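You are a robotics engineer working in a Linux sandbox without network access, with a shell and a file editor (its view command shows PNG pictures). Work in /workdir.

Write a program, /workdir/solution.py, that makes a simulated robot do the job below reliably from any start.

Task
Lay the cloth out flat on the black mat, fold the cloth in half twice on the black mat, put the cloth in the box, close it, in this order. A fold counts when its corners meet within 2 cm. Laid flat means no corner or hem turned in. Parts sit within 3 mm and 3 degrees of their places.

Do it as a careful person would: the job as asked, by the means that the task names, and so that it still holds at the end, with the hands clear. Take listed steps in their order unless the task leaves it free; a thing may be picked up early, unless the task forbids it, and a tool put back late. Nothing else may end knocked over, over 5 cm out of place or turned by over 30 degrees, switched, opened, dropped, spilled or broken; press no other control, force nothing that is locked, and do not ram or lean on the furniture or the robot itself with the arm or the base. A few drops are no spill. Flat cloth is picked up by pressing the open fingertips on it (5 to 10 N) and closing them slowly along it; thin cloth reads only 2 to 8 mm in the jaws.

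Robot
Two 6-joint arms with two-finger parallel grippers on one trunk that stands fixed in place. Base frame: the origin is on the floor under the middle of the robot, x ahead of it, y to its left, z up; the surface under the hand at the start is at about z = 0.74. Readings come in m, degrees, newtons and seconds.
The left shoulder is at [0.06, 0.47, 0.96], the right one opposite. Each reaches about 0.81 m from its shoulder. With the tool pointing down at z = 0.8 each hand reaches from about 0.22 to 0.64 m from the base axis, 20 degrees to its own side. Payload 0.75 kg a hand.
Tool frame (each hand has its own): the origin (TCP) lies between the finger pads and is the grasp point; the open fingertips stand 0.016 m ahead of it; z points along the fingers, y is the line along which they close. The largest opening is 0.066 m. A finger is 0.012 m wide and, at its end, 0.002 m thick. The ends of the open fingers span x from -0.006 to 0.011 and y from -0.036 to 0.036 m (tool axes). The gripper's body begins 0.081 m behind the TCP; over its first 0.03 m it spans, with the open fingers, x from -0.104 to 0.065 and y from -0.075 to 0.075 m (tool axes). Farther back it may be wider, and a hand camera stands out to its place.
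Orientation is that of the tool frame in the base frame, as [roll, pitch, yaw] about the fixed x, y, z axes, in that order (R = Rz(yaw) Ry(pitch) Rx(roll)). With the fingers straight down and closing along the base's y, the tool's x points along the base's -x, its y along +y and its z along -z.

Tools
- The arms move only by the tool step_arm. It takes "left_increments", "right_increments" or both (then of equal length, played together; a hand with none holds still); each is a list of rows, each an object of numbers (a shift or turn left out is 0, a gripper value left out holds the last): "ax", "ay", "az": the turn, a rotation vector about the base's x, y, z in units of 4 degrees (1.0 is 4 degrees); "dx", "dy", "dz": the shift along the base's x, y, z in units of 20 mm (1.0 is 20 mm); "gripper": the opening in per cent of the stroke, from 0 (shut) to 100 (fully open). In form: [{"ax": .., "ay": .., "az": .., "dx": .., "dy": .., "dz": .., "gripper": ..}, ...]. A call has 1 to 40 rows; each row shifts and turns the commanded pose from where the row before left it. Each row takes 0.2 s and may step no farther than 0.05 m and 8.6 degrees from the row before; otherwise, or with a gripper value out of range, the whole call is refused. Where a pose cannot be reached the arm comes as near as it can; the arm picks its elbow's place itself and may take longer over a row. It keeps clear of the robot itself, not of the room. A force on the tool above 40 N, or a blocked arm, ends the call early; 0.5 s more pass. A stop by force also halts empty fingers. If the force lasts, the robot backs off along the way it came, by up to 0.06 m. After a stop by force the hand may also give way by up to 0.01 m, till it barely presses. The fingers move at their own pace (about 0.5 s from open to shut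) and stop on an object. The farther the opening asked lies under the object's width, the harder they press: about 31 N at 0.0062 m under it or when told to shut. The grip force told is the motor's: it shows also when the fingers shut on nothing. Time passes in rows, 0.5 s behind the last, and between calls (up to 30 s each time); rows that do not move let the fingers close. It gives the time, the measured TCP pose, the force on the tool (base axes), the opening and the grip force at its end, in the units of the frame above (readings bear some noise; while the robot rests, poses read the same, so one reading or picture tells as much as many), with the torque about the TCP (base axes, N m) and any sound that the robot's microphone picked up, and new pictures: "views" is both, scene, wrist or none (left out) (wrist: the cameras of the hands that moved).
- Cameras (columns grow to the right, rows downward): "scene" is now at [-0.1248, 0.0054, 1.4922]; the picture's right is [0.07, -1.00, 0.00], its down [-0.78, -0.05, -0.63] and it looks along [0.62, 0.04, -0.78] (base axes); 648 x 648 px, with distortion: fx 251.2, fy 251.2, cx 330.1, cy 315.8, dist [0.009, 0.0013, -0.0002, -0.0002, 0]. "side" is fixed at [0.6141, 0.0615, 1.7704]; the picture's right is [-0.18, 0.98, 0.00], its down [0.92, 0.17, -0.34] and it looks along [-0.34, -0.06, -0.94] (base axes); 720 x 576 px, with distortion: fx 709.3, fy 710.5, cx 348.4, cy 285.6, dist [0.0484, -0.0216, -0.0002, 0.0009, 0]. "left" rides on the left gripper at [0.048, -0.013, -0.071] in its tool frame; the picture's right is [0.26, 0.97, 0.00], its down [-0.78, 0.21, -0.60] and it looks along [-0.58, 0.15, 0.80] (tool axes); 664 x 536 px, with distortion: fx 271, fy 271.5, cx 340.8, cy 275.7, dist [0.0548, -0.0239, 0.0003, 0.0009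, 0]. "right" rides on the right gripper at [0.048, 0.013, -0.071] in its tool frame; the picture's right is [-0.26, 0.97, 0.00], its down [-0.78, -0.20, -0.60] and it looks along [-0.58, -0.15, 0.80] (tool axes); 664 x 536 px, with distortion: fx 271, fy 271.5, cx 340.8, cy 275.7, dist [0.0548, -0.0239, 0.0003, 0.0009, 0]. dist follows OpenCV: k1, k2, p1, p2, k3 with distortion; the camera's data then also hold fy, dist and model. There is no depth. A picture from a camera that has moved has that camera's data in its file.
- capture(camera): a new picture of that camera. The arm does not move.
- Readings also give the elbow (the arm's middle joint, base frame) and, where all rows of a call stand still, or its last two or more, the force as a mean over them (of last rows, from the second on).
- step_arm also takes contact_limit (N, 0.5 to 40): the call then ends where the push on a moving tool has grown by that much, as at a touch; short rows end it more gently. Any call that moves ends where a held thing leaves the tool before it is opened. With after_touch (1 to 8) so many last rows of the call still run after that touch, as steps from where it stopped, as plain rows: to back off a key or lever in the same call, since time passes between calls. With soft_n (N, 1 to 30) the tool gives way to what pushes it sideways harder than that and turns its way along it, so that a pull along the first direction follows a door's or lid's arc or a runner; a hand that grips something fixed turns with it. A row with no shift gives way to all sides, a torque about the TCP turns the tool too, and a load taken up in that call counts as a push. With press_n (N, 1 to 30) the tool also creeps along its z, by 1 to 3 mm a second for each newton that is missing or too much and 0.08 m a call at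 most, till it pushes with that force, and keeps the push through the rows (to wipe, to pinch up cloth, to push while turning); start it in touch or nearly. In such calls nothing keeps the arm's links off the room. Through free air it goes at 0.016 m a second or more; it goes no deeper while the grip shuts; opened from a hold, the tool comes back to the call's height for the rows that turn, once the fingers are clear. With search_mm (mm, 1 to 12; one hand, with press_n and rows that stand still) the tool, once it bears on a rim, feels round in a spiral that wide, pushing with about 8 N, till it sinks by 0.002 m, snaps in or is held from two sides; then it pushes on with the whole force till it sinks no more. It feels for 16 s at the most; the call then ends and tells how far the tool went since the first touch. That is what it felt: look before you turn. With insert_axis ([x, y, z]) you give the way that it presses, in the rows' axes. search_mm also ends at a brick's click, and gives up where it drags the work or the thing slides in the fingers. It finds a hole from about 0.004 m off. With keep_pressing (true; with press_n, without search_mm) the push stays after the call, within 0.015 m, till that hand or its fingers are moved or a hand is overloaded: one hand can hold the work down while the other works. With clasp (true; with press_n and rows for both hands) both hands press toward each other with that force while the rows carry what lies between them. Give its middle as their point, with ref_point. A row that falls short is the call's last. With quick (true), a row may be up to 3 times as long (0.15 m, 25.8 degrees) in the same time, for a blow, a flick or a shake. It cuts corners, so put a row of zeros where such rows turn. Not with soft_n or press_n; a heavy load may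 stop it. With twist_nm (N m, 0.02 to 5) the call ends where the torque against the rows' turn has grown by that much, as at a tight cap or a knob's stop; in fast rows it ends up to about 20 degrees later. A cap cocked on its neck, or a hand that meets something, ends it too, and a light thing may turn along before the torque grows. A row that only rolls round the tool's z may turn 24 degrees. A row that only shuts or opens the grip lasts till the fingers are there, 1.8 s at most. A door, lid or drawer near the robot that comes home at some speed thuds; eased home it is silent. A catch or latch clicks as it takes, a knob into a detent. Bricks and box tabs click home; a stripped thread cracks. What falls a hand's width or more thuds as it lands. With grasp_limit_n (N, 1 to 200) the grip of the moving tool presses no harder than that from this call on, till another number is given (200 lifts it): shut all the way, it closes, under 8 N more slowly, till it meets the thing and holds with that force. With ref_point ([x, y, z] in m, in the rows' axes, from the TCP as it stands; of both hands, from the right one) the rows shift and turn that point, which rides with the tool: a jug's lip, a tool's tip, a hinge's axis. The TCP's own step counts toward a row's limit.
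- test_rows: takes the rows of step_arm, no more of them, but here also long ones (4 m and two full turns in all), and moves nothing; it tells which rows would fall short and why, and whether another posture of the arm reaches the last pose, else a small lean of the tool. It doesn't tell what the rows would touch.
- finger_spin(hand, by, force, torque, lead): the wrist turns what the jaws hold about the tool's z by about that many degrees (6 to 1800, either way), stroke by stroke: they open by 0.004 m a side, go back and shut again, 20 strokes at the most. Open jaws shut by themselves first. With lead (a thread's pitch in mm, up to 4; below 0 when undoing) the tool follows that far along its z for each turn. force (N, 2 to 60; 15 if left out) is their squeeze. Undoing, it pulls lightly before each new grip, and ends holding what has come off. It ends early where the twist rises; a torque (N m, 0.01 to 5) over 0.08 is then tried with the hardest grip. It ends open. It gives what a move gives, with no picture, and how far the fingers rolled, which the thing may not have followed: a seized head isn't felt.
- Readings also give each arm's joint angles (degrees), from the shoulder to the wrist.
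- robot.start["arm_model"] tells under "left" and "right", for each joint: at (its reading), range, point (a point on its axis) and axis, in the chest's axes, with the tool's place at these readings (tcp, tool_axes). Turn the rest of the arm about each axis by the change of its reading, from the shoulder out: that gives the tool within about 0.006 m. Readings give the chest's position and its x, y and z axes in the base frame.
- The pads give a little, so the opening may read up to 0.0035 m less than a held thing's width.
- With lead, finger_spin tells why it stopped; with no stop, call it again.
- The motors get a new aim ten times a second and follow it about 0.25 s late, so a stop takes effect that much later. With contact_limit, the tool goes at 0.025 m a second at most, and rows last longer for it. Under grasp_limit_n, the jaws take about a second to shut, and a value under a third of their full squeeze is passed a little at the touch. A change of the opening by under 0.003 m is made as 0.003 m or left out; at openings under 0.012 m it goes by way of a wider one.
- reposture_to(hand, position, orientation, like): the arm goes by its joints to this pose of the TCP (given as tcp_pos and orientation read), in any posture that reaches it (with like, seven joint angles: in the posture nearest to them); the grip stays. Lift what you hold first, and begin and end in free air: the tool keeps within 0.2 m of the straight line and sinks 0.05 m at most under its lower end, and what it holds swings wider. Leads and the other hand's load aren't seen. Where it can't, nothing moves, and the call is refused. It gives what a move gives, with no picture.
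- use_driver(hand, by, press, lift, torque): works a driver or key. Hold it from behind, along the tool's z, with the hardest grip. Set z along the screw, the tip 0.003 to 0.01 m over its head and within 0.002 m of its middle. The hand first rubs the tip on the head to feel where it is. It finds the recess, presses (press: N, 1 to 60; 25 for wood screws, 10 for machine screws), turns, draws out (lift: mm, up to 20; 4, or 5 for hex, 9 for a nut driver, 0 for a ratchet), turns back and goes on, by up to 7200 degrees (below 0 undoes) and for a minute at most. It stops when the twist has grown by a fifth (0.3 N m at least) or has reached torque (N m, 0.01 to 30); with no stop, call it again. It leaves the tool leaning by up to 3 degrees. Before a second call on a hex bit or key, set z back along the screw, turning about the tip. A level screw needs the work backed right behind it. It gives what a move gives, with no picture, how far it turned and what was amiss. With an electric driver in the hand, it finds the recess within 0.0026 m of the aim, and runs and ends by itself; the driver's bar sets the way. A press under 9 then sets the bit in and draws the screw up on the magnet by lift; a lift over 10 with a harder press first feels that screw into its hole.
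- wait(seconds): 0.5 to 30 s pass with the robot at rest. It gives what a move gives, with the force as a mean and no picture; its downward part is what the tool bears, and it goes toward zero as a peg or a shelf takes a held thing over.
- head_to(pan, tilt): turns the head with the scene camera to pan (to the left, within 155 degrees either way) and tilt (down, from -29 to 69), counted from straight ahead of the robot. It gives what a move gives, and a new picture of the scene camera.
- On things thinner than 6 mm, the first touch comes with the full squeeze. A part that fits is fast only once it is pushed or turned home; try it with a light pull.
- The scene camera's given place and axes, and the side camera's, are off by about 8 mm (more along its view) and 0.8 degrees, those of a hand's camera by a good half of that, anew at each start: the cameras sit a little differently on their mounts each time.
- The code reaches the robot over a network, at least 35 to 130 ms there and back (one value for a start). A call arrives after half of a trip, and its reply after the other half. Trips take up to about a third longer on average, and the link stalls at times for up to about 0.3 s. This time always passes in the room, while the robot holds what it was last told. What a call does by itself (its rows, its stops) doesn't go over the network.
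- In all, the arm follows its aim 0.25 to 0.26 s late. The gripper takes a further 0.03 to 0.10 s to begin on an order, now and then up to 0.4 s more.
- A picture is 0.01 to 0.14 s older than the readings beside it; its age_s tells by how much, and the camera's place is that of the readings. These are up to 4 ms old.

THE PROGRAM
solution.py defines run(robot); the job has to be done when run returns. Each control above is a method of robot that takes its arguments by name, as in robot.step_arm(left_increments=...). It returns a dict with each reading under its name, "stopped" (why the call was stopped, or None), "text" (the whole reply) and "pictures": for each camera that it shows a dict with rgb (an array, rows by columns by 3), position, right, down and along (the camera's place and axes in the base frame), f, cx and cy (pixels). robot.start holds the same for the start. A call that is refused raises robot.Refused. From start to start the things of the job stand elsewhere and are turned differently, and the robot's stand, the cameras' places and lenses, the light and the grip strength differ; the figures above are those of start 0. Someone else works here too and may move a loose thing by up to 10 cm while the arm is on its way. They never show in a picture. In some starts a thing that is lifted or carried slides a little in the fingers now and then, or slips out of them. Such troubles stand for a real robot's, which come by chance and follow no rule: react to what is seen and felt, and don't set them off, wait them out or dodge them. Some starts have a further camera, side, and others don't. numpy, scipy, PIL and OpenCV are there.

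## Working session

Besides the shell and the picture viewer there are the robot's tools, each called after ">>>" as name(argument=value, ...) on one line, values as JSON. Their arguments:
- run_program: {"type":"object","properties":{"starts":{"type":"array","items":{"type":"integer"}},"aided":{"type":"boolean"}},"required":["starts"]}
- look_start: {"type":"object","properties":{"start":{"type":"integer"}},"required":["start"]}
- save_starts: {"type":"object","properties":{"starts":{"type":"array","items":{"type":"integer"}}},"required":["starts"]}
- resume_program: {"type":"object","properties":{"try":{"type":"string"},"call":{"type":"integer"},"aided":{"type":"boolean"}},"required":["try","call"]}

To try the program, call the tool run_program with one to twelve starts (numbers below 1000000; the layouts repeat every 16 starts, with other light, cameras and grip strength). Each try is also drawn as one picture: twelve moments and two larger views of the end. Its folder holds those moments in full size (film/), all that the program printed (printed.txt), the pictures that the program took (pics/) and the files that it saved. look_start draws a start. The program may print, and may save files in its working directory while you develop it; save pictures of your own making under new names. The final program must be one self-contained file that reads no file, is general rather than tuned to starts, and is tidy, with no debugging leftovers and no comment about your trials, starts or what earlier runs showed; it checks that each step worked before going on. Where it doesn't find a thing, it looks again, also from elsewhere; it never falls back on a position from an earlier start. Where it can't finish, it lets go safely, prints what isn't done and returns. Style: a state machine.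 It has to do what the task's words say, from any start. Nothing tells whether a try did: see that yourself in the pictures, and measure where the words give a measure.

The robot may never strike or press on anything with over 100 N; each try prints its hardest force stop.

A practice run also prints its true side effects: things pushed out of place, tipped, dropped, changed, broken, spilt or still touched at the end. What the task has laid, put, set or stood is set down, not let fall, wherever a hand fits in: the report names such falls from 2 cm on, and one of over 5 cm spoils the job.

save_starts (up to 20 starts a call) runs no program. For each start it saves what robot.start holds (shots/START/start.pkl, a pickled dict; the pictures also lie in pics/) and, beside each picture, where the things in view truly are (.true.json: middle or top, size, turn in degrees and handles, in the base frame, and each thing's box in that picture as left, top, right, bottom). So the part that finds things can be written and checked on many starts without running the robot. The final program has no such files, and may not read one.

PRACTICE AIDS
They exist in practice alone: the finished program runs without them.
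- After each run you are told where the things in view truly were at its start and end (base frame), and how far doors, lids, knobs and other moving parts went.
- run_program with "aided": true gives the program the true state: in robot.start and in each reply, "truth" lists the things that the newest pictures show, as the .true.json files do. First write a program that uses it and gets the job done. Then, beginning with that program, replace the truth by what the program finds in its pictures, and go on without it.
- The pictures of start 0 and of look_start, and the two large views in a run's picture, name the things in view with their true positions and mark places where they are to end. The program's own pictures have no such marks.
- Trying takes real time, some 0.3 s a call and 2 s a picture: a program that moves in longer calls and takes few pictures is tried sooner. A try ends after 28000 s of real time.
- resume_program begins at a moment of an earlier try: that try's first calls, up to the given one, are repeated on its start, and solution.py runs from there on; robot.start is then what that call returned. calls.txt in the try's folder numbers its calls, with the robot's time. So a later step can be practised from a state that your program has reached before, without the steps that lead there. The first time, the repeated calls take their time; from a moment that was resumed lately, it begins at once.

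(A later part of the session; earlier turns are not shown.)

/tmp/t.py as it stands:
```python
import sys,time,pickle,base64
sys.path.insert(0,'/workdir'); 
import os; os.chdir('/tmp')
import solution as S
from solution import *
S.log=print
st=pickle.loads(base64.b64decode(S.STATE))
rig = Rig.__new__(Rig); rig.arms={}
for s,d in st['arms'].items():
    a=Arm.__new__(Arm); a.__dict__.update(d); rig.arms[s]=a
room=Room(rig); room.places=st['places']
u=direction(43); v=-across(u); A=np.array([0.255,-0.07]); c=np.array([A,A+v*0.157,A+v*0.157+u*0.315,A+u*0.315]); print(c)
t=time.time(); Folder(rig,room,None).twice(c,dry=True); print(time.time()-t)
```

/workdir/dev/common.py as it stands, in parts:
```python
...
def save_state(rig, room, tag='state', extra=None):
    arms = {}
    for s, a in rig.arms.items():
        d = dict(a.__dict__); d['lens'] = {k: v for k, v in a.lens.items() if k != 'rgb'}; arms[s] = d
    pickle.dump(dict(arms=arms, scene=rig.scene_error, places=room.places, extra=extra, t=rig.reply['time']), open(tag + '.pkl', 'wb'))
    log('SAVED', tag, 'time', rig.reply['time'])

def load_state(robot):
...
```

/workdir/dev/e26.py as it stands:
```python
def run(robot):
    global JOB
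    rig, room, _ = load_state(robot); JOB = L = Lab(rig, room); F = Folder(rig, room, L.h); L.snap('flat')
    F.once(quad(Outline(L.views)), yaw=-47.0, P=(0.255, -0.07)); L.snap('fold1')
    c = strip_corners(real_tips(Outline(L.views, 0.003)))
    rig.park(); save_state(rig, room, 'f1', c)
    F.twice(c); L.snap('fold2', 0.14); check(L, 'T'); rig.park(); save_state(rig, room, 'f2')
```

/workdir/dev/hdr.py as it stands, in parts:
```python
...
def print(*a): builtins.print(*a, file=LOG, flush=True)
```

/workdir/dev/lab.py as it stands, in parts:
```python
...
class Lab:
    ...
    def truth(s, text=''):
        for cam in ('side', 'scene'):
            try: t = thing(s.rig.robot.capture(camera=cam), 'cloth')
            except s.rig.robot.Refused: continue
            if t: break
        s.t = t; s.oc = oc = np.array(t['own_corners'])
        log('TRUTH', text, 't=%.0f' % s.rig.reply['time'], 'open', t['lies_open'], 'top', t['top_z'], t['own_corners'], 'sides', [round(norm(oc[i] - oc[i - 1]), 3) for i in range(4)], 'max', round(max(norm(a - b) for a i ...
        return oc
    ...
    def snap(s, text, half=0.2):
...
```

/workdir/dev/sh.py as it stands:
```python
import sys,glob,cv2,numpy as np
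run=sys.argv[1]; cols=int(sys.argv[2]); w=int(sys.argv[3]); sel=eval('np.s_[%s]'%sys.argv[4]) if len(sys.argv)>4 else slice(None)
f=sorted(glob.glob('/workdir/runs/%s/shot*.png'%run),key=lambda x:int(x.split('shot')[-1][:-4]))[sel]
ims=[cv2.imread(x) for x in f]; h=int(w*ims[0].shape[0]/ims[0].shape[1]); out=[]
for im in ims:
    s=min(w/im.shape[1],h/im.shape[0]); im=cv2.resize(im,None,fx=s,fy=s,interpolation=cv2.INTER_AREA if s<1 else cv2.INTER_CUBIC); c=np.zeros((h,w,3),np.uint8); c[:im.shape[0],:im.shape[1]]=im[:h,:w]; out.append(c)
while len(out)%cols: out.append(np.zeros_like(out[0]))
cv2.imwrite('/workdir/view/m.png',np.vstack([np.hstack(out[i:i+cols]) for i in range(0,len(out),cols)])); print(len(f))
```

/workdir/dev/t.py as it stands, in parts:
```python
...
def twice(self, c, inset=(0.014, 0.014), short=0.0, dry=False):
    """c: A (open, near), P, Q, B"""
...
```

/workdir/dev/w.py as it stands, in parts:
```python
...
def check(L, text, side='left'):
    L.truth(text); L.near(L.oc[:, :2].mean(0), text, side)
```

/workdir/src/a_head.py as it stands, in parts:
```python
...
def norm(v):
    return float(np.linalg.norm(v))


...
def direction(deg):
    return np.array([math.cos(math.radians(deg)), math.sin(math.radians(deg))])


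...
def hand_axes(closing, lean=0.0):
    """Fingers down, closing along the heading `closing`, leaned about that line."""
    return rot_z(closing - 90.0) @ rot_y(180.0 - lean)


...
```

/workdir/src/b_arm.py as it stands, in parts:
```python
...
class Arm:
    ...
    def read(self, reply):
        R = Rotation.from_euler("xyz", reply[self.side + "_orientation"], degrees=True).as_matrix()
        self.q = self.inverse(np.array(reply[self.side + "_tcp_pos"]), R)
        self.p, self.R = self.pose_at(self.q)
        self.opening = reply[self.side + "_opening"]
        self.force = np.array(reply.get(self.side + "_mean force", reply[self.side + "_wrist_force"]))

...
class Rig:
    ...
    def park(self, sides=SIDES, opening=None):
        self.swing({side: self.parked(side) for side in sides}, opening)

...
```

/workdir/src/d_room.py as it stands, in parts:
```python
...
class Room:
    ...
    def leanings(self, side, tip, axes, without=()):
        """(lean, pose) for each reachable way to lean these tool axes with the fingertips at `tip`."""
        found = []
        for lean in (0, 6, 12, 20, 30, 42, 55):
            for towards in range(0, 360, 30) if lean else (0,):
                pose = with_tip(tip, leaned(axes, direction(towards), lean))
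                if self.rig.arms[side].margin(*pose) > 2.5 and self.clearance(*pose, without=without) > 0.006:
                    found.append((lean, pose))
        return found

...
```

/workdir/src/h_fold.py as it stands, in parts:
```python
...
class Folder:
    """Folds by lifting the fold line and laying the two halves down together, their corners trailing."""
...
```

```bash
cd /workdir; cat src/c_rigid.py; cat dev/e13.py dev/e14.py
```

```text
# ---------------------------------------------------------------- box and lid in pictures

def mat_colour(view):
    """Median colour of the dark, grey pixels on the table."""
    xs, ys = np.meshgrid(np.linspace(0.26, 0.8, 50), np.linspace(-0.55, 0.55, 90))
    values, seen = sample(view, view.rgb, np.c_[xs.ravel(), ys.ravel(), np.full(xs.size, TABLE)])
    values = values[seen & (values.max(1) - values.min(1) < 0.3 * values.max(1))]
    if len(values) < 20:
        return np.full(3, 70.0)
    return np.median(values[values.sum(1) <= np.percentile(values.sum(1), 45)], axis=0)


def balanced(view):
    """The picture in units of the mat's colour."""
    if not hasattr(view, "relative"):
        view.relative = (view.rgb / np.maximum(mat_colour(view), 8.0)).astype(np.float32)
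    return view.relative


def sample(view, image, points):
    """Values of the image at these points in space, and which of them are in plain view."""
    pixels = view.project(points)
    height, width = view.free.shape
    seen = ((np.asarray(points).reshape(-1, 3) - view.C) @ view.R[:, 2] > 0.02)
    seen &= (pixels > 1).all(1) & (pixels < [width - 2, height - 2]).all(1)
    pixels = np.where(seen[:, None], pixels, 0.0)
    seen &= view.free[pixels[:, 1].astype(int), pixels[:, 0].astype(int)]
    planes = [image] if image.ndim == 2 else [image[..., k] for k in range(image.shape[2])]
    values = [ndimage.map_coordinates(plane, pixels.T[::-1], order=1, output=float) for plane in planes]
    return (values[0] if image.ndim == 2 else np.stack(values, 1)), seen


def score_image(view, kind):
    """Near 1 on the lid or the box, near 0 on the mat."""
    im = balanced(view)
    if kind == "lid":
        return np.clip((im[..., 2] - np.maximum(im[..., 0], 0.8 * im[..., 1]) - 0.15) / 1.0, 0, 1.6)
    return np.clip(im.min(2) - 0.8 * (im.max(2) - im.min(2)) - 0.6, 0, 2.0)


def block(kind, place, foot=TABLE):
    """Corners of the lid's plate or of the box."""
    heights = LID_PLATE if kind == "lid" else (0.0, BOX_HEIGHT)
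    return np.array([at_height(c, foot + z) for z in heights for c in square(np.asarray(place), BOX_HALF)])


def trace(view, score, vertices, reach, pose=None):
    """Edge points near the outline of a block: (normalised point, first vertex, second vertex)."""
    C, R = view.C, view.R
    if pose is not None:
        view.C, view.R = pose
    ring = ConvexHull(view.project(vertices)).vertices
    middle = view.project(vertices.mean(0))[0]
    found = [np.zeros((0, 4))]
    offsets = np.arange(-reach, reach + 0.01, 0.5)
    smooth = cv2.GaussianBlur(np.minimum(score, 1.0) if reach > 5 else score, (0, 0), 0.6 + reach / 30)
    for a, b in zip(ring, np.roll(ring, -1)):
        upright = norm(vertices[a] - vertices[b]) < 0.1
        in_shadow = max(a, b) < 4 and norm(vertices[4] - vertices[0]) > 0.02
        if upright or in_shadow:
            continue
        along = np.linspace(0.06, 0.94, 24)[:, None]
        points = vertices[a] + (vertices[b] - vertices[a]) * along
        _, seen = sample(view, smooth, points)
        pixels = view.project(points)
        normals = np.array([unit(across(t)) for t in np.gradient(pixels, axis=0)])
        normals *= np.sign(((pixels - middle) * normals).sum(1))[:, None]
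        line = pixels[:, None] + normals[:, None] * offsets[None, :, None]
        at = [line[..., 1], line[..., 0]]
        drop = -np.gradient(ndimage.map_coordinates(smooth, at, order=1, mode="nearest"), axis=1)
        drop *= ndimage.map_coordinates(view.free.astype(np.uint8), at, order=0)
        for i in np.flatnonzero(seen):
            k = int(drop[i].argmax())
            near = slice(max(0, k - 4), k + 5)
            if drop[i, near].sum() > 0.2 and 0 < k < len(offsets) - 1:
                weights = np.maximum(drop[i, near] - 0.3 * drop[i, k], 0)
                edge = pixels[i] + normals[i] * (weights @ offsets[near] / weights.sum())
                found.append(np.r_[view.normalised(edge)[0], a, b][None])
    view.C, view.R = C, R
    return np.vstack(found)


def misfit(pose, vertices, edge, f):
    """Distances in pixels from traced edge points to the block's edges."""
    c = (vertices - pose[0]) @ pose[1]
    lines = np.cross(c[edge[:, 2].astype(int)], c[edge[:, 3].astype(int)])
    return f * ((lines[:, :2] * edge[:, :2]).sum(1) + lines[:, 2]) / np.hypot(lines[:, 0], lines[:, 1])


def lock_on(view, kind, place):
    """Traces a block's outline although the camera's pose is only roughly known."""
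    score, vertices = score_image(view, kind), block(kind, place)
    reaches = (48, 24, 10, 4) if view.q is not None else (4,)
    shift = np.zeros(6)

    def pose(x):
        return view.C + x[:3] / 1000, turn(x[3:]) @ view.R

    for reach in reaches:
        edge = trace(view, score, vertices, reach, pose(shift))
        if len(edge) < 16:
            return edge[:0]
        spread = max(0.5, reach / 8)
        shift = least_squares(lambda x: np.r_[misfit(pose(x), vertices, edge, view.f) / spread, x[:3] / 30, x[3:] / 6],
                              shift, loss="cauchy").x
    return edge[np.abs(misfit(pose(shift), vertices, edge, view.f)) < 1.2]


def fit_place(views, kind, place, reaches, foot=TABLE):
    """The place (x, y, yaw) of the lid or box that fits calibrated views, and how much of its outline agrees."""
    place = np.array(place, float)
    scores = [score_image(view, kind) for view in views]
    scale = np.array([0.001, 0.001, 0.5])

    def errors(x):
        vertices = block(kind, place + x * scale, foot)
        return np.concatenate([misfit((v.C, v.R), vertices, e, v.f) for v, e in zip(views, edges)])

    for reach in reaches:
        edges = [trace(v, s, block(kind, place, foot), reach) for v, s in zip(views, scores)]
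        if sum(map(len, edges)) < 16:
            return place, 0
        step = least_squares(lambda x: np.r_[errors(x) / max(0.5, reach / 6), x / 50], np.zeros(3), loss="cauchy").x
        good = int((np.abs(errors(step)) < 1.5).sum())
        place = place + step * scale
    return place, good


def search_block(view, kind):
    """Rough place of the lid or the box anywhere on the table, or None."""
    cell = 0.006
    xs, ys = np.meshgrid(np.arange(0.06, 0.96, cell), np.arange(-0.78, 0.78, cell), indexing="ij")
    height = TABLE + (LID_PLATE[1] if kind == "lid" else BOX_HEIGHT / 2)
    values, seen = sample(view, np.minimum(score_image(view, kind), 1.0), np.c_[xs.ravel(), ys.ravel(), np.full(xs.size, height)])
    top = (values * seen).reshape(xs.shape).astype(np.float32)
    grid = np.stack(np.meshgrid(*[np.arange(-36, 37) * cell] * 2, indexing="ij"), -1)
    allowed = (xs > 0.24) & (xs < 0.78) & (np.abs(ys) < 0.58)
    best = (0.0, None)
    for yaw in np.arange(0, 90, 5.0):
        u, v = grid @ direction(yaw), grid @ across(direction(yaw))
        means = [cv2.filter2D(top, -1, (k / k.sum()).astype(np.float32)) for k in
                 [(np.abs(u) < 0.104) & (np.abs(v) < 0.104)] +
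                 [(np.abs(a - 0.135) < 0.02) & (np.abs(b) < 0.108) for a, b in ((u, v), (-u, v), (v, u), (-v, u))]]
        around = np.sort(means[1:], axis=0)
        contrast = (means[0] - 0.2 * around[3] - 0.5 * around[2] - 0.15 * (around[1] + around[0])) * allowed
        k = np.unravel_index(contrast.argmax(), contrast.shape)
        if contrast[k] > best[0]:
            best = (contrast[k], np.array([xs[k], ys[k], yaw]))
    return best[1] if best[0] > 0.3 else None


def handle_heading(views, place, foot=TABLE):
    """Heading of the lid's handle: its top is lighter than what lies close around it."""
    lengthwise = np.r_[-0.026:-0.0139:7j, 0.014:0.026:7j]
    contrasts = []
    for yaw in (place[2], place[2] + 90.0):
        u, v = direction(yaw), across(direction(yaw))
        total = 0.0
        for view in views:
            light = np.log(view.rgb.mean(2) + 4.0)
            lines = [sample(view, light, [at_height(place[:2] + a * u + b * v, foot + LID_HEIGHT) for a in lengthwise])
                     for b in (-0.013, -0.004, 0.004, 0.013)]
            seen = np.all([line[1] for line in lines], axis=0)
            total += ((lines[1][0] + lines[2][0] - lines[0][0] - lines[3][0]) * seen).sum()
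        contrasts.append(total)
    return place[2] + 90.0 * int(np.argmax(contrasts))


def calibrate(rig, sightings, places):
    """Fits the arms' and cameras' errors, and the places of box and lid, to their outlines.

    sightings are (kind, view); returns the places and, for each sighting, whether it agrees.
    """
    joint, mount, base = [1.2, 0.7, 0.7, 2.0, 2.0, 2.0], [4, 4, 7, 0.5, 0.5, 0.5], [7, 5, 3]
    spread = np.r_[joint, mount, base, joint, mount, base, [8, 8, 12, 0.9, 0.9, 0.9], [60, 60, 15] * 2]

    def apply(x):
        x = x * spread
        rig.arms["left"].correct(x[:15])
        rig.arms["right"].correct(x[15:30])
        rig.scene_error = x[30:36]
        return {kind: places[kind] + y * [0.001, 0.001, 1] for kind, y in (("lid", x[36:39]), ("box", x[39:]))}

    def errors(x):
        blocks = {kind: block(kind, place) for kind, place in apply(x).items()}
        return [misfit(rig.pose_of(view), blocks[kind], edge, view.f) for (kind, view), edge in zip(sightings, edges)]

    def solve(x, scale):
        return least_squares(lambda x: np.concatenate(errors(x) + [x * 0.7]), x, loss="cauchy", f_scale=scale, max_nfev=15).x

    x = np.zeros(len(spread))
    apply(x)
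    edges = [lock_on(rig.place_view(view), kind, places[kind])[::2]
             if view.name in ("scene", NEAREST_HAND[kind]) else np.zeros((0, 4)) for kind, view in sightings]
    for scale in (15.0, 4.0, 1.5):
        x = solve(x, scale)
    for reach, scale in ((16, 2.0), (7, 1.0), (4, 0.8)):
        found = apply(x)
        edges = [trace(rig.place_view(view), score_image(view, kind), block(kind, found[kind]), min(reach, 16 if view.q is not None else 4))
                 for kind, view in sightings]
        x = solve(x, scale)
    agrees = [int((np.abs(e) < 1.0).sum()) >= max(14, 0.6 * len(e)) for e in errors(x)]
    found = apply(x)
    rig.take(rig.reply)
    return found, agrees

import os
class Dev:
    def __init__(s, rig, room):
        s.rig, s.room, s.hands = rig, room, Hands(rig, room); s.n = 0; s.rng = np.random.default_rng(1)

    def view_pose(s, side, target, dist, roll=0, beside=None, least=0):
        for l in range(least, 70, 4):
            pose = s.rig.viewpoint(side, at_height(target, TABLE), dist, l, roll)
            if s.rig.arms[side].margin(*pose) > 2 and s.room.clearance(*pose) > 0.02 and pose[0][1] * SIGN[side] > (beside if beside is not None else -9): return pose
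        return None

    def observe(s):
        rig = s.rig
        rig.park(opening=0.0); sc = rig.look('scene'); views = [sc]
        o = Outline([sc], 0.01); lo, hi = o.points.min(0), o.points.max(0); c = (lo + hi) / 2
        d = max(0.04, (hi[0] - lo[0]) / 2 - 0.06)
        for dx in (-d, d):
            poses = {}
            for side in SIDES:
                t = c + [dx, 0.03 * SIGN[side]]
                roll = heading(t - rig.arms[side].shoulder[:2]) * 0.8
                poses[side] = s.view_pose(side, t, 0.42, roll, beside=c[1] * SIGN[side] + 0.11)
            poses = {k: p for k, p in poses.items() if p}
            rig.swing(poses, rest=1)
            views += [rig.look(side) for side in poses]
        s.truth = t = cloth_truth(rig)
        o = Outline(views); s.n += 1
        pickle.dump(dict(views=[{k: v for k, v in w.__dict__.items() if k not in ('relative', 'yellow')} for w in views], truth=t, places=s.room.places), open('obs%02d.pkl' % s.n, 'wb'))
        oc = np.array(t['own_corners'])[:, :2] if t else np.zeros((4, 2))
        s.label = lambda p: (int(np.linalg.norm(oc - p, axis=1).argmin()), int(1000 * np.linalg.norm(oc - p, axis=1).min()))
        tips = o.tips()
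        log('OBS', s.n, 'area', round(o.area / CLOTH ** 2, 2), [(s.label(k.point), round(k.doubt, 1)) for k in tips[:7]])
        return o, tips

    def lane(s, span):
        box = square(s.room.places['box'], BOX_HALF)[:, 1].min()
        return min(0.0, box - 0.075 - span / 2)

    def choose(s, o, tips):
        best = None
        for a in tips[:7]:
            for b in tips[:7]:
                d = norm(a.point - b.point)
                if a is b or d < 0.08: continue
                cost = a.doubt + b.doubt + max(0, d - 0.32) * 60 + max(0, 0.2 - d) * 8 + s.rng.normal(0, 0.25)
                if (a.point - b.point)[1] < -0.3 * d: continue
                if best and cost > best[0]: continue
                g = {side: s.room.grip(side, k.point - k.outward * 0.02, heading(k.outward), 0.05) for side, k in (('left', a), ('right', b))}
                if not any(g.values()): continue
                cost += sum(x[0] / 40 if x else 2.0 for x in g.values())
                if best is None or cost < best[0]: best = (cost, {'left': a, 'right': b}, g)
        return best[1], best[2]

    def drag(s, side, to):
        h = s.hands
        h.carry({side: [at_height(h.tip(side), 0.79), at_height(to, 0.79), at_height(to, 0.752)]}); h.let_go([side])

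    def cycle(s, o, tips):
        rig, room, h = s.rig, s.room, s.hands
        T, G = s.choose(o, tips)
        log('PAIR', {k: (s.label(t.point), round(t.doubt, 1), G[k] and round(G[k][0])) for k, t in T.items()}, round(norm(T['left'].point - T['right'].point), 3))
        yc = s.lane(0.3)
        if not all(G.values()):
            side = 'left' if G['left'] else 'right'; rig.park([OTHER[side]])
            if h.pinch({side: G[side]}, 0.05):
                s.drag(side, np.array([0.30, yc + 0.15 * SIGN[side]]))
            else: h.let_go([side])
            log('REPOSITION'); return
        if room.apart({k: g[1] for k, g in G.items()}) > 0.025:
            ok = h.pinch(G, 0.05)
        else:
            first = min(SIDES, key=lambda k: -G[k][0]); second = OTHER[first]; rig.park([second])
            ok = h.pinch({first: G[first]}, 0.05)
            if ok:
                best = None
                for r in (0.16, 0.19, 0.22, 0.25):
                    for a in range(0, 360, 15):
                        e = T[second].point + direction(a) * r
                        c = norm(e - T[first].point) + 0.3 * r
                        if (best and c > best[0]) or not 0.27 < e[0] < 0.66 or room.floor_gaps(e)[0] < 0.04: continue
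                        pose = room.pose(first, at_height(e, 0.79), h.closing[first], level=False, least=30)
                        if pose and room.apart({first: pose, second: G[second][1]}) > 0.04: best = (c, pose)
                ok = best is not None
                if ok:
                    h.keep_going({first: [best[1]]})
                    v = s.view_pose(second, T[second].point, 0.24)
                    if room.apart({first: best[1], second: v}) < 0.02: v = raised(G[second][1], 0.14)
                    rig.swing({second: v}); ob = Outline([rig.look(second)], 0.004)
                    near = [k for k in (ob.tips() if ob.area else []) if norm(k.point - T[second].point) < 0.05]
                    k = min(near, key=lambda k: k.doubt + 60 * norm(k.point - T[second].point)) if near else T[second]
                    log('  second moved', (k.point - T[second].point) * 1000, len(near))
                    g = room.grip(second, k.point - k.outward * 0.02, heading(k.outward), 0.05, beside=best[1])
                    ok = g is not None and h.pinch({second: g}, 0.05)
        log('PINCH', ok, {k: (rig.arms[k].opening, round(lean_of((rig.arms[k].p, rig.arms[k].R)))) for k in SIDES})
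        if not ok:
            h.let_go(SIDES); return
        a, b = h.tip('left'), h.tip('right'); d = norm(a - b); rot = wrap(90 - heading(a - b))
        h.carry({k: [at_height(h.tip(k), 0.88)] for k in SIDES}, rest=0)
        for k in SIDES: h.closing[k] += rot
        d = max(0.19, d - 0.03)
        h.carry({k: [[0.36, yc + d / 2 * SIGN[k], 1.08]] for k in SIDES})
        span = h.stretch(0.40); cloth_truth(rig)
        shot(rig.look('scene').rgb[120:440, 150:510, ::-1], 'hang %d %.3f' % (s.n, span))
        log('SPAN', round(span, 3), [h.holds(k) for k in SIDES])
        span = min(span - 0.004, 0.38); yc = s.lane(span)
        far = next(x for x in np.arange(0.60, 0.4, -0.01) if all(h.carrying(k, [x, yc + span / 2 * SIGN[k], 0.752]) for k in SIDES))
        h.carry({k: [[x, yc + span / 2 * SIGN[k], z] for x, z in ((0.25, 1.07), (0.29, 0.98), (0.43, 0.83), (far - 0.04, 0.775), (far, 0.752))] for k in SIDES})
        h.let_go(SIDES)

def run(robot):
    rig = Rig(robot); room = Room(rig)
    survey(rig, room)
    for _ in range(3):
        try: move_lid(rig, room, 'right', np.array([0.36, -0.47, 0.0]))
        except TypeError: break
        rig.park(); sc = rig.look('scene'); p = fit_place([sc], 'lid', search_block(sc, 'lid'), (8, 4))[0]
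        if norm(p[:2] - [0.36, -0.47]) < 0.02: break
        p[2] = room.places['lid'][2]; V = peek(rig, room, {'right': p}, 0.32)['right']; p = fit_place([V], 'lid', p + [0, 0, wrap(fit_place([sc], 'lid', search_block(sc, 'lid'), (8, 4))[0][2] - p[2], 90)], (10, 4))[0]; room.places['lid'] = p
    D = Dev(rig, room)
    for it in range(6):
        o, tips = D.observe(); save_state(rig, room, 's%d' % it)
        if D.truth['lies_open'] > 0.92: break
        try: D.cycle(o, tips)
        except Trouble as e: log('TROUBLE', e); D.hands.let_go(SIDES)
    print('cycles', it, D.truth['lies_open'])
def natural_lay(L, inset, opening, how, press=6.0):
    rig, room, h = L.rig, L.room, L.h
    c = L.ordered(); u = unit(c[0] - c[1]); v = -across(u)
    out = {'left': unit(u - v), 'right': unit(-u - v)}; tip = {'left': c[0], 'right': c[1]}
    G = {k: room.grip(k, tip[k] - out[k] * inset, heading(out[k]), opening, leeway=0) for k in SIDES}
    ok = h.pinch(G, opening); log('PINCH', ok, [rig.arms[k].opening for k in SIDES])
    if not ok: h.let_go(SIDES); return
    d = h.span(); rot = wrap(90 - heading(h.tip('left') - h.tip('right')))
    for k in SIDES: h.closing[k] += rot
    yc = L.lane(0.3)
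    h.carry({k: [at_height(h.tip(k), 0.85), [0.42, yc + (d - 0.02) / 2 * SIGN[k], 1.07]] for k in SIDES})
    span = h.stretch(0.3) - 0.012; log('SPAN', span, d); L.truth('hang')
    x = 0.30
    h.carry({k: [[a, yc + span / 2 * SIGN[k], z] for a, z in ((x + 0.33, 1.07), (x + 0.30, 1.0), (x + 0.13, 0.83), (x + 0.04, 0.775), (x, 0.762))] for k in SIDES})
    L.truth('low')
    poses = {k: L.upright(k, [x, yc + span / 2 * SIGN[k], TABLE]) for k in SIDES}
    o = {'left': direction(135), 'right': direction(-135)}
    if how == 'plain':
        rig.go({k: raised(p, 0.012) for k, p in poses.items()}); h.let_go(SIDES, 0.05); return
    if how == 'inward':
        rig.go({k: (p[0] - at_height(o[k] * 0.02, -0.002), p[1]) for k, p in poses.items()}, step=0.008)
        poses = {k: (p[0] - at_height(o[k] * 0.02, 0), p[1]) for k, p in poses.items()}
        rig.play({k: [(rig.arms[k].goal, None, press)] * 3 for k in SIDES}, contact=True)
        slide(rig, {k: o[k] * 0.03 for k in SIDES}, (0.003, 0.05), press)
    else:
        h.touch_down(poses, press)
        slide(rig, {k: o[k] * 0.0 for k in SIDES}, (0.003, 0.05), press)
        if how == 'spread+out': slide(rig, {k: o[k] * 0.02 for k in SIDES}, None, press, n=6)
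    h.keep_going({k: [raised((rig.arms[k].p, rig.arms[k].R), 0.08)] for k in SIDES}, step=0.015)

def run(robot):
    rig, room, _ = load_state(robot); L = Lab(rig, room); L.truth('begin')
    for i, (inset, opening, how) in enumerate([(0.020, 0.05, 'spread'), (0.040, 0.044, 'spread'), (0.040, 0.044, 'inward'), (0.040, 0.044, 'plain'), (0.020, 0.05, 'spread+out'), (0.020, 0.05, 'inward')]):
        natural_lay(L, inset, opening, how); L.snap('%d %s' % (inset * 1000, how)); save_state(rig, room, 'n%d' % i)
```

```bash
cd /workdir; sed -i 's/for lean in (0, 6, 12, 20, 30, 42, 55):/for lean in (0, 6, 12, 20, 28, 36, 44, 55):/' src/d_room.py; sed -i 's/P=(0.255, -0.07)/P=(0.255, -0.085)/' dev/e26.py; sed -i 's/A=np.array(\[0.255,-0.07\])/A=np.array([0.255,-0.085])/' /tmp/t.py; dev/mkr.sh 035_start7 flat dev/lab.py dev/z.py dev/w.py dev/v.py dev/u.py dev/t.py dev/e26.py; python3 /tmp/t.py
```

```text
time 451.8
270 451.8 s step_arm
271 451.8 s capture
built
[[ 0.255  -0.085 ]
 [ 0.3621 -0.1998]
 [ 0.5925  0.015 ]
 [ 0.4854  0.1298]]
no route 178.0 448.0 7
no route -2.0 448.0 7Traceback (most recent call last):
  File "/tmp/t.py", line 13, in <module>
    t=time.time(); Folder(rig,room,None).twice(c,dry=True); print(time.time()-t)
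                   ~~~~~~~~~~~~~~~~~~~~~~~~~~~^^^^^^^^^^^^
  File "/workdir/solution.py", line 1630, in twice
    grips, route = plan_flip(room, src, dst, out0, out1, dict(zip(SIDES, inset)), {k: 0.06 for k in SIDES}, 'right')
                   ~~~~~~~~~^^^^^^^^^^^^^^^^^^^^^^^^^^^^^^^^^^^^^^^^^^^^^^^^^^^^^^^^^^^^^^^^^^^^^^^^^^^^^^^^^^^^^^^^
  File "/workdir/solution.py", line 1622, in plan_flip
    return best[1:]
           ~~~~^^^^
TypeError: 'NoneType' object is not subscriptable
```

```bash
cd /workdir; cat > /tmp/t2.py <<'E'
exec(open('/tmp/t.py').read().split('u=direction(43)')[0])
a=rig.arms['right']; print(a.shoulder,a.upper,a.fore,a.hand, rig.arms['left'].shoulder)
for z in (0.748,0.76,0.80):
  for x in (0.55,0.565,0.58):
    for y in (-0.02,0.0,0.015):
        r=room.leanings('right',np.array([x,y,z]),hand_axes(178-90)); print(z,x,y,round(norm(np.array([x,y])-a.shoulder[:2]),3),[l for l,_ in r], [l for l,_ in room.leanings('right',np.array([x,y,z]),hand_axes(178+90))])
E
python3 /tmp/t2.py
```

```text
[ 0.0601 -0.4699  0.9599] 0.3058738955844385 0.29994907901175494 0.19971802622697837 [0.0601 0.4701 0.9599]
0.748 0.55 -0.02 0.665 [28, 28, 36, 36, 44, 44] [28, 28, 36, 36, 44]
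0.748 0.55 0.0 0.679 [36, 36, 44, 44] [36, 36, 44]
0.748 0.55 0.015 0.689 [36, 36, 44, 44] [36, 36, 44]
0.748 0.565 -0.02 0.676 [36, 36, 44, 44] [36, 36, 44]
0.748 0.565 0.0 0.69 [36, 44, 44] [36, 36, 44]
0.748 0.565 0.015 0.7 [44, 44] [44]
0.748 0.58 -0.02 0.688 [36, 44, 44] [36, 36, 44]
0.748 0.58 0.0 0.701 [44] [44]
0.748 0.58 0.015 0.711 [] []
0.76 0.55 -0.02 0.665 [28, 28, 36, 36, 44, 44, 44, 55] [28, 28, 36, 36, 44, 44]
0.76 0.55 0.0 0.679 [36, 36, 44, 44] [36, 36, 44]
0.76 0.55 0.015 0.689 [36, 36, 44, 44] [36, 36, 44]
0.76 0.565 -0.02 0.676 [28, 36, 36, 44, 44] [28, 28, 36, 36, 44]
0.76 0.565 0.0 0.69 [36, 36, 44, 44] [36, 36, 44]
0.76 0.565 0.015 0.7 [44, 44] [44]
0.76 0.58 -0.02 0.688 [36, 36, 44, 44] [36, 36, 44]
0.76 0.58 0.0 0.701 [44, 44] [44]
0.76 0.58 0.015 0.711 [] [44]
0.8 0.55 -0.02 0.665 [28, 28, 36, 36, 36, 44, 44, 44, 44, 55, 55] [28, 28, 36, 36, 36, 36, 44, 44, 55]
0.8 0.55 0.0 0.679 [28, 28, 36, 36, 44, 44, 44, 55] [28, 28, 36, 36, 44, 44, 55]
0.8 0.55 0.015 0.689 [36, 36, 44, 44] [36, 36, 44, 44]
0.8 0.565 -0.02 0.676 [28, 28, 36, 36, 44, 44, 44, 55] [28, 28, 36, 36, 44, 44, 55]
0.8 0.565 0.0 0.69 [36, 36, 44, 44] [36, 36, 44]
0.8 0.565 0.015 0.7 [36, 36, 44, 44, 55, 55] [36, 36, 44, 44, 55]
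0.8 0.58 -0.02 0.688 [36, 36, 44, 44, 55] [28, 36, 36, 44, 55]
0.8 0.58 0.0 0.701 [36, 36, 44, 44, 55, 55] [36, 36, 44, 44, 55]
0.8 0.58 0.015 0.711 [44, 44, 55, 55] [44, 44, 55]
```

```bash
cd /workdir; cat old/z1.py | head -60; for r in 031 032 033 034 035 036; do echo == $r; grep -h TRUTH runs/${r}_start7/log.txt | cut -c1-230; done; ls runs/036_start7
```

```text
def once(s, corners, yaw=60.0, P=(0.285, -0.085)):
    hands, room = s.hands, s.room
    middles = {"left": (corners[0] + corners[3]) / 2, "right": (corners[1] + corners[2]) / 2}
    line = unit(middles["left"] - middles["right"])
    grips = [room.grip(side, middles[side] - SIGN[side] * line * 0.012, across(line), 0.05) for side in SIDES]
    if not hands.pinch(grips, lift=0.01): hands.let_go(SIDES); return False
    span = hands.span(); mid = (hands.tip('left') + hands.tip('right'))[:2] / 2
    h0 = heading(hands.tip("left") - hands.tip("right")); twist = wrap(90 + yaw - h0)
    u = direction(yaw); v = across(u)
    end = np.array(P) + u * (s.HALF - 0.006) - v * s.HALF
    start = end - u * 0.19
    c0 = dict(hands.closing)
    way = [(mid, 0.86, 0), (mid, 0.92, 0)] + [(mid + (start - mid) * t, 0.92, twist * t) for t in (0.25, 0.5, 0.75, 1)]
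    way += [(end - u * a, z, twist) for a, z in ((0.16, 0.875), (0.04, 0.775), (0, 0.752))]
    route = {k: [] for k in SIDES}
    for p, z, a in way:
        for k in SIDES:
            hands.closing[k] = c0[k] + a
            route[k].append(hands.carrying(k, at_height(p + SIGN[k] * direction(h0 + a) * span / 2, z)))
    log('leans', {k: [p and round(lean_of(p)) for p in r] for k, r in route.items()})
    hands.keep_going({k: r[:-3] for k, r in route.items()}, step=0.015, twist=4.0)
    JOB.truth('hang1')
    hands.keep_going({k: r[-3:] for k, r in route.items()}, step=0.015)
    hands.let_go(SIDES, 0.045)
    return True
Folder.once = once

def twin_grips(room, points, inward, opening, bite, layers):
    options = {}
    for side in SIDES:
        options[side] = []
        middle = points[side] + inward[side] * (bite - opening / 2)
        for flip in (0, 1):
            closing = room.natural(side, middle, heading(inward[side]))
            closing -= math.copysign(180 * flip, closing - room.natural(side, middle, None))
            for lean in range(-30, 31, 3):
                p, R = with_tip(at_height(middle, TABLE + 0.008 * math.sin(math.radians(abs(lean)))), hand_axes(closing, lean))
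                g = Grip(side, (p, R), closing, opening, inward[side], layers); g.cost = lean ** 2 * (4 if side == 'right' else 1) + 10 * flip
                if all(room.rig.arms[side].margin(*g.at(o)) > 2.5 and room.clearance(*g.at(o), o) > 0.004 for o in (opening, 0)): options[side].append(g)
    for a, b in sorted(((a, b) for a in options['left'] for b in options['right']), key=lambda ab: ab[0].cost + ab[1].cost):
        if all(room.apart({'left': a.at(o), 'right': b.at(o)}) > 0.012 for o in (opening, 0)): return [a, b]

def twice(s, A, P, A2, P2, bite=0.035, release='pressed'):
    hands, room, rig = s.hands, s.room, s.rig
    d = unit(A2 + P2 - A - P); e = unit(A - P)
    grips = twin_grips(room, {'left': A - e * 0.016, 'right': P + e * 0.016}, {k: d for k in SIDES}, bite + 0.012, bite, 2)
    log('grips', [(round(g.closing), round(lean_of(g.pose))) for g in grips])
    if not hands.pinch(grips, lift=0.01): hands.let_go(SIDES); return False
    JOB.close_up('left', 'A'); JOB.close_up('right', 'P'); JOB.truth('held')
    tips = {g.side: tip_of(g.at(0.0))[:2] for g in grips}; axes = {g.side: g.at(0.0)[1] for g in grips}
    def go(way, off={k: np.zeros(2) for k in SIDES}, **k):
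        route = [{side: hands.pose(side) for side in SIDES}]
        for a, z in way:
            route.append(room.pair({side: at_height(tips[side] + off[side] + d * (a - bite), z) for side in SIDES}, axes, route[-1], None))
        log('  leans', [[round(lean_of(b[k])) for k in SIDES] for b in route])
        hands.keep_going({side: [poses[side] for poses in route[1:]] for side in SIDES}, step=0.015, twist=4.0, **k)
    L = CLOTH - bite
    go([(0.07, 0.85), (0.10, 0.97), (0.06, TABLE + L + 0.03), (0.02, TABLE + L + 0.03)], rest=3); JOB.truth('hang'); JOB.side_shot('hang')
    go([(0.04, TABLE + L - 0.01), (0.19, TABLE + L - 0.150)], rest=3); oc = JOB.truth('half')[:, :2]; JOB.side_shot('half')
    V = [rig.look(k) for k in ('left', 'right', 'scene')]
== 031
TRUTH fold1 t=487 open 0.5 top 0.756 [[0.291, -0.066, 0.741], [0.292, -0.072, 0.741], [0.563, -0.233, 0.742], [0.562, -0.227, 0.741]] sides [0.315, 0.006, 0.315, 0.006] max 0.319
TRUTH fold2 t=516 open 0.49 top 0.764 [[0.296, -0.059, 0.741], [0.296, -0.062, 0.741], [0.559, -0.229, 0.741], [0.562, -0.227, 0.741]] sides [0.315, 0.003, 0.312, 0.004] max 0.315
== 032
TRUTH fold1 t=487 open 0.5 top 0.756 [[0.291, -0.066, 0.741], [0.292, -0.072, 0.741], [0.563, -0.233, 0.742], [0.562, -0.227, 0.741]] sides [0.315, 0.006, 0.315, 0.006] max 0.319
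TRUTH held t=509 open 0.45 top 0.78 [[0.323, -0.086, 0.768], [0.332, -0.075, 0.766], [0.549, -0.233, 0.741], [0.562, -0.227, 0.741]] sides [0.279, 0.014, 0.27, 0.014] max 0.279
TRUTH hang t=516 open 0.07 top 1.075 [[0.314, -0.075, 1.063], [0.322, -0.064, 1.061], [0.271, -0.103, 0.779], [0.305, -0.069, 0.752]] sides [0.311, 0.014, 0.289, 0.055] max 0.311
TRUTH half t=520 open 0.31 top 0.891 [[0.457, -0.165, 0.879], [0.465, -0.153, 0.877], [0.313, -0.121, 0.741], [0.312, -0.063, 0.741]] sides [0.225, 0.015, 0.206, 0.058] max 0.225
TRUTH over t=525 open 0.24 top 0.789 [[0.342, -0.104, 0.773], [0.351, -0.093, 0.771], [0.314, -0.121, 0.741], [0.312, -0.061, 0.741]] sides [0.061, 0.014, 0.055, 0.06] max 0.061
TRUTH fold2 t=538 open 0.24 top 0.78 [[0.311, -0.074, 0.748], [0.326, -0.069, 0.755], [0.299, -0.113, 0.741], [0.31, -0.057, 0.741]] sides [0.018, 0.017, 0.053, 0.057] max 0.057
== 033
TRUTH begin t=432 open 1.0 top 0.755 [[0.583, 0.026, 0.749], [0.288, 0.015, 0.741], [0.281, -0.295, 0.741], [0.591, -0.28, 0.754]] sides [0.306, 0.295, 0.31, 0.311] max 0.441
TRUTH hang1 t=464 open 0.12 top 0.941 [[0.265, 0.106, 0.787], [0.268, 0.091, 0.791], [0.578, 0.085, 0.792], [0.57, 0.102, 0.795]] sides [0.305, 0.016, 0.31, 0.019] max 0.314
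TRUTH fold1 t=478 open 0.52 top 0.757 [[0.253, 0.045, 0.757], [0.254, 0.042, 0.751], [0.569, 0.057, 0.747], [0.56, 0.057, 0.756]] sides [0.307, 0.007, 0.315, 0.013] max 0.316
== 034
TRUTH fold1 t=486 open 0.52 top 0.757 [[0.253, 0.045, 0.757], [0.254, 0.042, 0.751], [0.569, 0.057, 0.747], [0.56, 0.057, 0.756]] sides [0.307, 0.007, 0.315, 0.013] max 0.316
== 035
TRUTH begin t=446 open 1.0 top 0.755 [[0.583, 0.026, 0.749], [0.288, 0.015, 0.741], [0.281, -0.295, 0.741], [0.591, -0.28, 0.754]] sides [0.306, 0.295, 0.31, 0.311] max 0.441
TRUTH hang1 t=482 open 0.11 top 0.948 [[0.579, 0.121, 0.799], [0.574, 0.136, 0.796], [0.267, 0.172, 0.778], [0.274, 0.14, 0.777]] sides [0.306, 0.016, 0.31, 0.033] max 0.317
TRUTH fold1 t=500 open 0.5 top 0.759 [[0.577, 0.092, 0.741], [0.571, 0.107, 0.741], [0.258, 0.115, 0.746], [0.262, 0.114, 0.741]] sides [0.316, 0.016, 0.313, 0.006] max 0.32
== 036
TRUTH fold1 t=509 open 0.5 top 0.759 [[0.577, 0.092, 0.741], [0.571, 0.107, 0.741], [0.258, 0.115, 0.746], [0.262, 0.114, 0.741]] sides [0.316, 0.016, 0.313, 0.006] max 0.32
TRUTH held t=529 open 0.48 top 0.766 [[0.573, 0.09, 0.741], [0.543, 0.081, 0.752], [0.266, 0.119, 0.748], [0.263, 0.113, 0.741]] sides [0.311, 0.033, 0.28, 0.01] max 0.311
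TRUTH apex t=534 open 0.37 top 0.857 [[0.518, 0.021, 0.741], [0.417, 0.091, 0.842], [0.265, 0.119, 0.747], [0.263, 0.113, 0.741]] sides [0.271, 0.159, 0.181, 0.009] max 0.271
TRUTH over t=540 open 0.27 top 0.774 [[0.432, 0.016, 0.747], [0.292, 0.095, 0.76], [0.263, 0.117, 0.748], [0.263, 0.113, 0.741]] sides [0.195, 0.161, 0.038, 0.008] max 0.197
TRUTH open t=548 open 0.27 top 0.772 [[0.427, 0.017, 0.744], [0.28, 0.093, 0.76], [0.26, 0.115, 0.746], [0.262, 0.113, 0.741]] sides [0.191, 0.166, 0.033, 0.006] max 0.194
TRUTH fold2 t=555 open 0.27 top 0.77 [[0.427, 0.017, 0.744], [0.279, 0.093, 0.76], [0.26, 0.115, 0.745], [0.262, 0.113, 0.741]] sides [0.191, 0.167, 0.033, 0.005] max 0.194
calls.txt
f2.pkl
film
film.png
log.txt
pics
printed.txt
shot01.png
shot02.png
shot03.png
shot04.png
shot05.png
shot06.png
shot07.png
shot08.png
shot09.png
shot10.png
snap01.pkl
snap02.pkl
solution.py
```

```bash
cd /workdir; sed -i 's/P=(0.255, -0.085)/P=(0.235, -0.088)/' dev/e26.py; sed -i 's/A=np.array(\[0.255,-0.085\])/A=np.array([0.235,-0.088])/' /tmp/t.py; dev/mkr.sh 035_start7 flat dev/lab.py dev/z.py dev/w.py dev/v.py dev/u.py dev/t.py dev/e26.py; python3 /tmp/t.py
```

```text
time 451.8
270 451.8 s step_arm
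271 451.8 s capture
built
[[ 0.235  -0.088 ]
 [ 0.3421 -0.2028]
 [ 0.5725  0.012 ]
 [ 0.4654  0.1268]]
  plan 178 448 0 6 [[6, 28], [36, 0], [44, 0], [44, 0], [36, 6], [12, 28], [6, 36], [20, 44]]
  plan -2 448 0 6 [[6, 12], [12, 0], [20, 0], [20, 0], [12, 6], [6, 28], [6, 36], [6, 44]]
1.1240129470825195
```

>>> resume_program(try="035_start7", call=271, aided=true)

```text
start 7: the program ran to its end; ended at 571 s after 81 calls; force stops 0; side effects: none; picture: runs/046_start7/film.png
truly, at the start (base frame, m): cloth middle [0.44, -0.002, 0.765], its own corners [[0.339, 0.046, 0.741], [0.424, -0.017, 0.741], [0.452, -0.08, 0.758], [0.436, 0.087, 0.741]], 22% lying open; black mat top [0.483, -0.02, 0.74], turned -90.0 degrees; box top [0.452, 0.231, 0.744], turned 157.0 degrees; cloth box middle [0.452, 0.231, 0.77], turned 157.0 degrees; box lid middle [0.443, -0.403, 0.759], turned -180.0 degrees
truly, at the end (base frame, m): cloth middle [0.483, 0.01, 0.747], its own corners [[0.49, 0.111, 0.741], [0.486, 0.114, 0.741], [0.508, 0.102, 0.763], [0.453, -0.057, 0.754]], 24% lying open; black mat top [0.483, -0.02, 0.74], turned -90.0 degrees; box top [0.41, 0.386, 0.744], turned 158.0 degrees; cloth box middle [0.41, 0.386, 0.77], turned 158.0 degrees; box lid middle [0.358, -0.471, 0.759], turned -180.0 degrees; swabs carton middle [0.723, 0.433, 0.845], turned -92.0 degrees
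```

```bash
cd /workdir; dev/lg runs/046_start7/log.txt; python3 dev/sh.py 046_start7 4 400
```

```text
TRUTH flat t=456 open 1.0 top 0.755 [[0.583, 0.026, 0.749], [0.288, 0.015, 0.741], [0.281, -0.295, 0.741], [0.591, -0.28, 0.754]] sides [0.306, 0.295, 0.31, 0.311] max 0.441
QUAD [[0.27, 0.017], [0.281, -0.298], [0.595, -0.287], [0.588, 0.029]] [0.318, 0.315, 0.314, 0.317]
 rub {'left': [1.7, 1.5, 0.1, 0.0233, 8], 'right': [-0.9, 0.6, -3.1, 0.0245, 17]}
 STOP t=474 stopped in row 3 (left hand): the held thing left the tool; the commanded pose is now the measured one
 rub {'left': [0.2, -1.5, -1.5, 0.0024, 2], 'right': [0.4, 0.2, -3.4, 0.0022, 6]}
 rub {'left': [-0.8, -0.2, -1.8, 0.0024, 1], 'right': [0.3, 0.1, -3.5, 0.0022, 4]}
 PINCH {'left': (0.0024, 3), 'right': (0.0022, 0)}
apart [0.064, 0.07, 0.058, 0.058, 0.058, 0.058, 0.058, 0.058, 0.072]
leans {'left': [3, 6, 0, 0, 0, 0, 0, 9, 30], 'right': [0, 0, 0, 0, 0, 0, 0, 0, 0]}
TRUTH hang1 t=485 open 0.12 top 0.943 [[0.437, 0.161, 0.791], [0.426, 0.168, 0.794], [0.187, -0.029, 0.78], [0.212, -0.047, 0.781]] sides [0.307, 0.013, 0.31, 0.031] max 0.314
TRUTH fold1 t=498 open 0.5 top 0.757 [[0.49, 0.111, 0.741], [0.484, 0.116, 0.741], [0.244, -0.089, 0.744], [0.254, -0.098, 0.741]] sides [0.315, 0.008, 0.316, 0.014] max 0.317
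TIPS [[0.244, -0.09], [0.353, -0.207], [0.586, 0.003], [0.485, 0.115]]
SAVED f1 time 506.0
 plan 177 447 0 9 [[9, 20], [36, 0], [36, 0], [44, 0], [44, 6], [12, 28], [20, 36], [20, 44]]
 plan -3 447 0 9 [[9, 6], [12, 0], [20, 0], [20, 0], [20, 6], [6, 28], [6, 44], [6, 44]]
 rub {'right': [-3.2, 1.3, -1.0, 0.0312, 10]}
 rub {'right': [-0.4, 0.9, -1.2, 0.0019, 4]}
 rub {'right': [-0.5, 0.9, -1.2, 0.0019, 9]}
 PINCH {'right': (0.0019, 0)}
 rub {'left': [0.2, 1.0, 1.1, 0.0314, 14]}
 rub {'left': [0.6, -0.5, 1.0, 0.0017, 7]}
 rub {'left': [0.5, -0.2, 1.0, 0.0017, 14]}
 PINCH {'left': (0.0017, 9)}
TRUTH A held t=538 open 0.48 top 0.774 [[0.49, 0.111, 0.741], [0.484, 0.116, 0.741], [0.258, -0.087, 0.747], [0.26, -0.1, 0.741]] sides [0.312, 0.008, 0.304, 0.014] max 0.312
TRUTH apex t=542 open 0.3 top 0.874 [[0.49, 0.111, 0.741], [0.484, 0.115, 0.741], [0.369, 0.007, 0.857], [0.419, -0.1, 0.741]] sides [0.223, 0.007, 0.196, 0.166] max 0.225
TRUTH over t=551 open 0.23 top 0.779 [[0.49, 0.111, 0.741], [0.478, 0.118, 0.741], [0.484, 0.105, 0.748], [0.457, -0.054, 0.756]] sides [0.169, 0.014, 0.016, 0.161] max 0.174
TRUTH fold2 t=559 open 0.24 top 0.779 [[0.49, 0.111, 0.741], [0.486, 0.114, 0.741], [0.508, 0.102, 0.763], [0.453, -0.057, 0.754]] sides [0.173, 0.005, 0.033, 0.168] max 0.175
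TRUTH T t=562 open 0.24 top 0.779 [[0.49, 0.111, 0.741], [0.486, 0.114, 0.741], [0.508, 0.102, 0.763], [0.453, -0.057, 0.754]] sides [0.173, 0.005, 0.033, 0.168] max 0.175
SAVED f2 time 571.0
8
```

View /workdir/view/m.png

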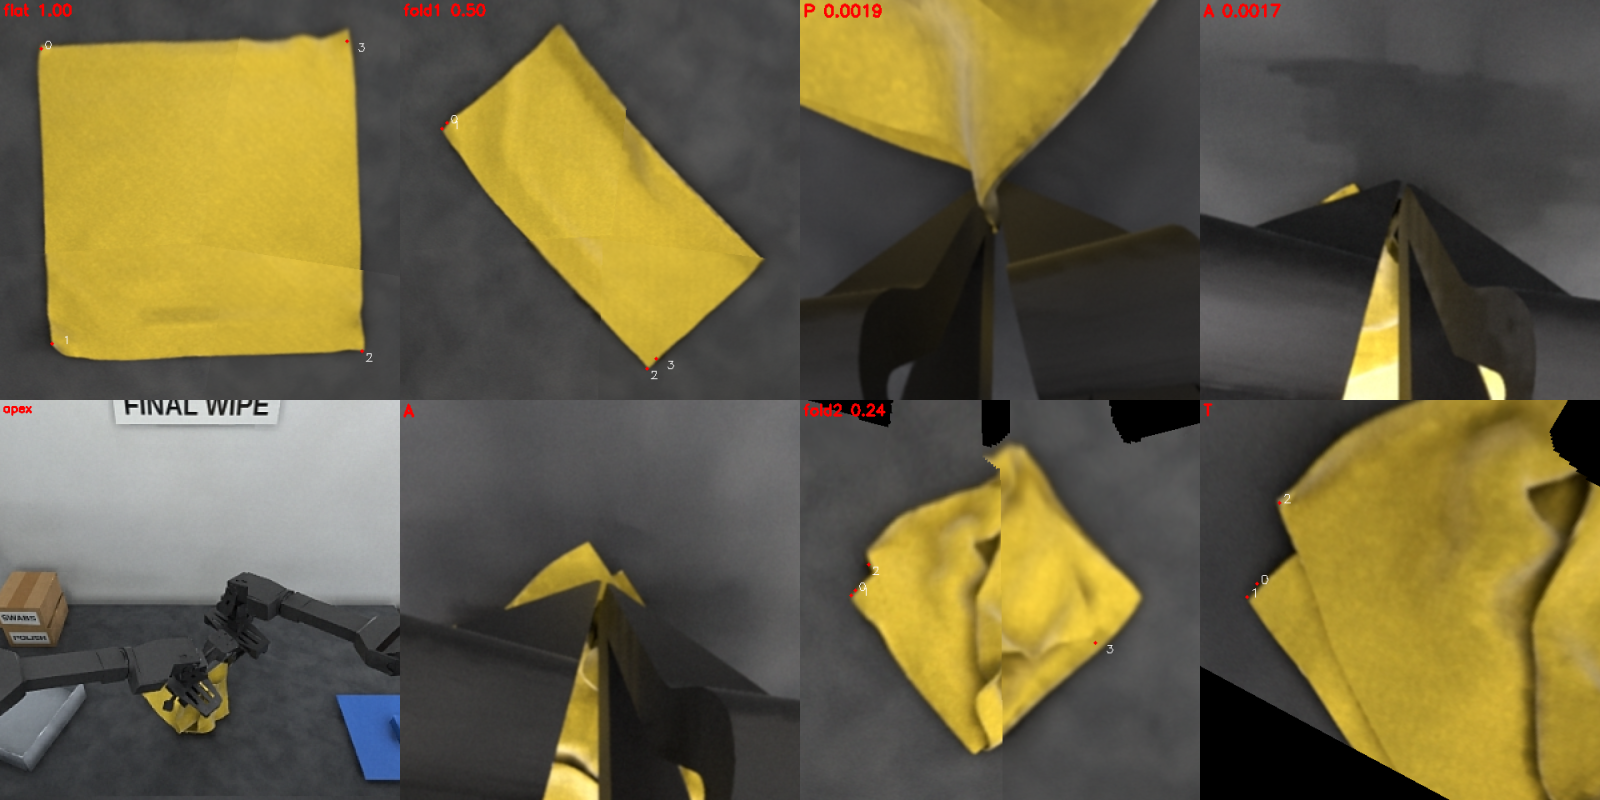

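```bash
cd /workdir; cat > dev/e28.py <<'E'
def run(robot):
    global JOB
    rig, room, c = load_state(robot); JOB = L = Lab(rig, room); F = Folder(rig, room, L.h); L.truth('f1')
    F.twice(c, inset=(0.024, 0.018)); L.snap('fold2', 0.14); check(L, 'T'); rig.park(); save_state(rig, room, 'f2')
E
dev/mkr.sh 046_start7 f1 dev/lab.py dev/z.py dev/w.py dev/v.py dev/u.py dev/t.py dev/e28.py
```

```text
time 506.0
305 506.0 s step_arm
built
```

>>> resume_program(try="046_start7", call=305, aided=true)

```text
start 7: the program ran to its end; ended at 583 s after 51 calls; force stops 0; side effects: none; picture: runs/047_start7/film.png
truly, at the start (base frame, m): cloth middle [0.44, -0.002, 0.765], its own corners [[0.339, 0.046, 0.741], [0.424, -0.017, 0.741], [0.452, -0.08, 0.758], [0.436, 0.087, 0.741]], 22% lying open; black mat top [0.483, -0.02, 0.74], turned -90.0 degrees; box top [0.452, 0.231, 0.744], turned 157.0 degrees; cloth box middle [0.452, 0.231, 0.77], turned 157.0 degrees; box lid middle [0.443, -0.403, 0.759], turned -180.0 degrees
truly, at the end (base frame, m): cloth middle [0.491, 0.018, 0.748], its own corners [[0.489, 0.111, 0.741], [0.486, 0.111, 0.741], [0.477, 0.103, 0.75], [0.458, -0.004, 0.748]], 21% lying open; black mat top [0.483, -0.02, 0.74], turned -90.0 degrees; box top [0.41, 0.386, 0.744], turned 158.0 degrees; cloth box middle [0.41, 0.386, 0.77], turned 158.0 degrees; box lid middle [0.358, -0.471, 0.759], turned -180.0 degrees; swabs carton middle [0.723, 0.433, 0.845], turned -92.0 degrees
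```

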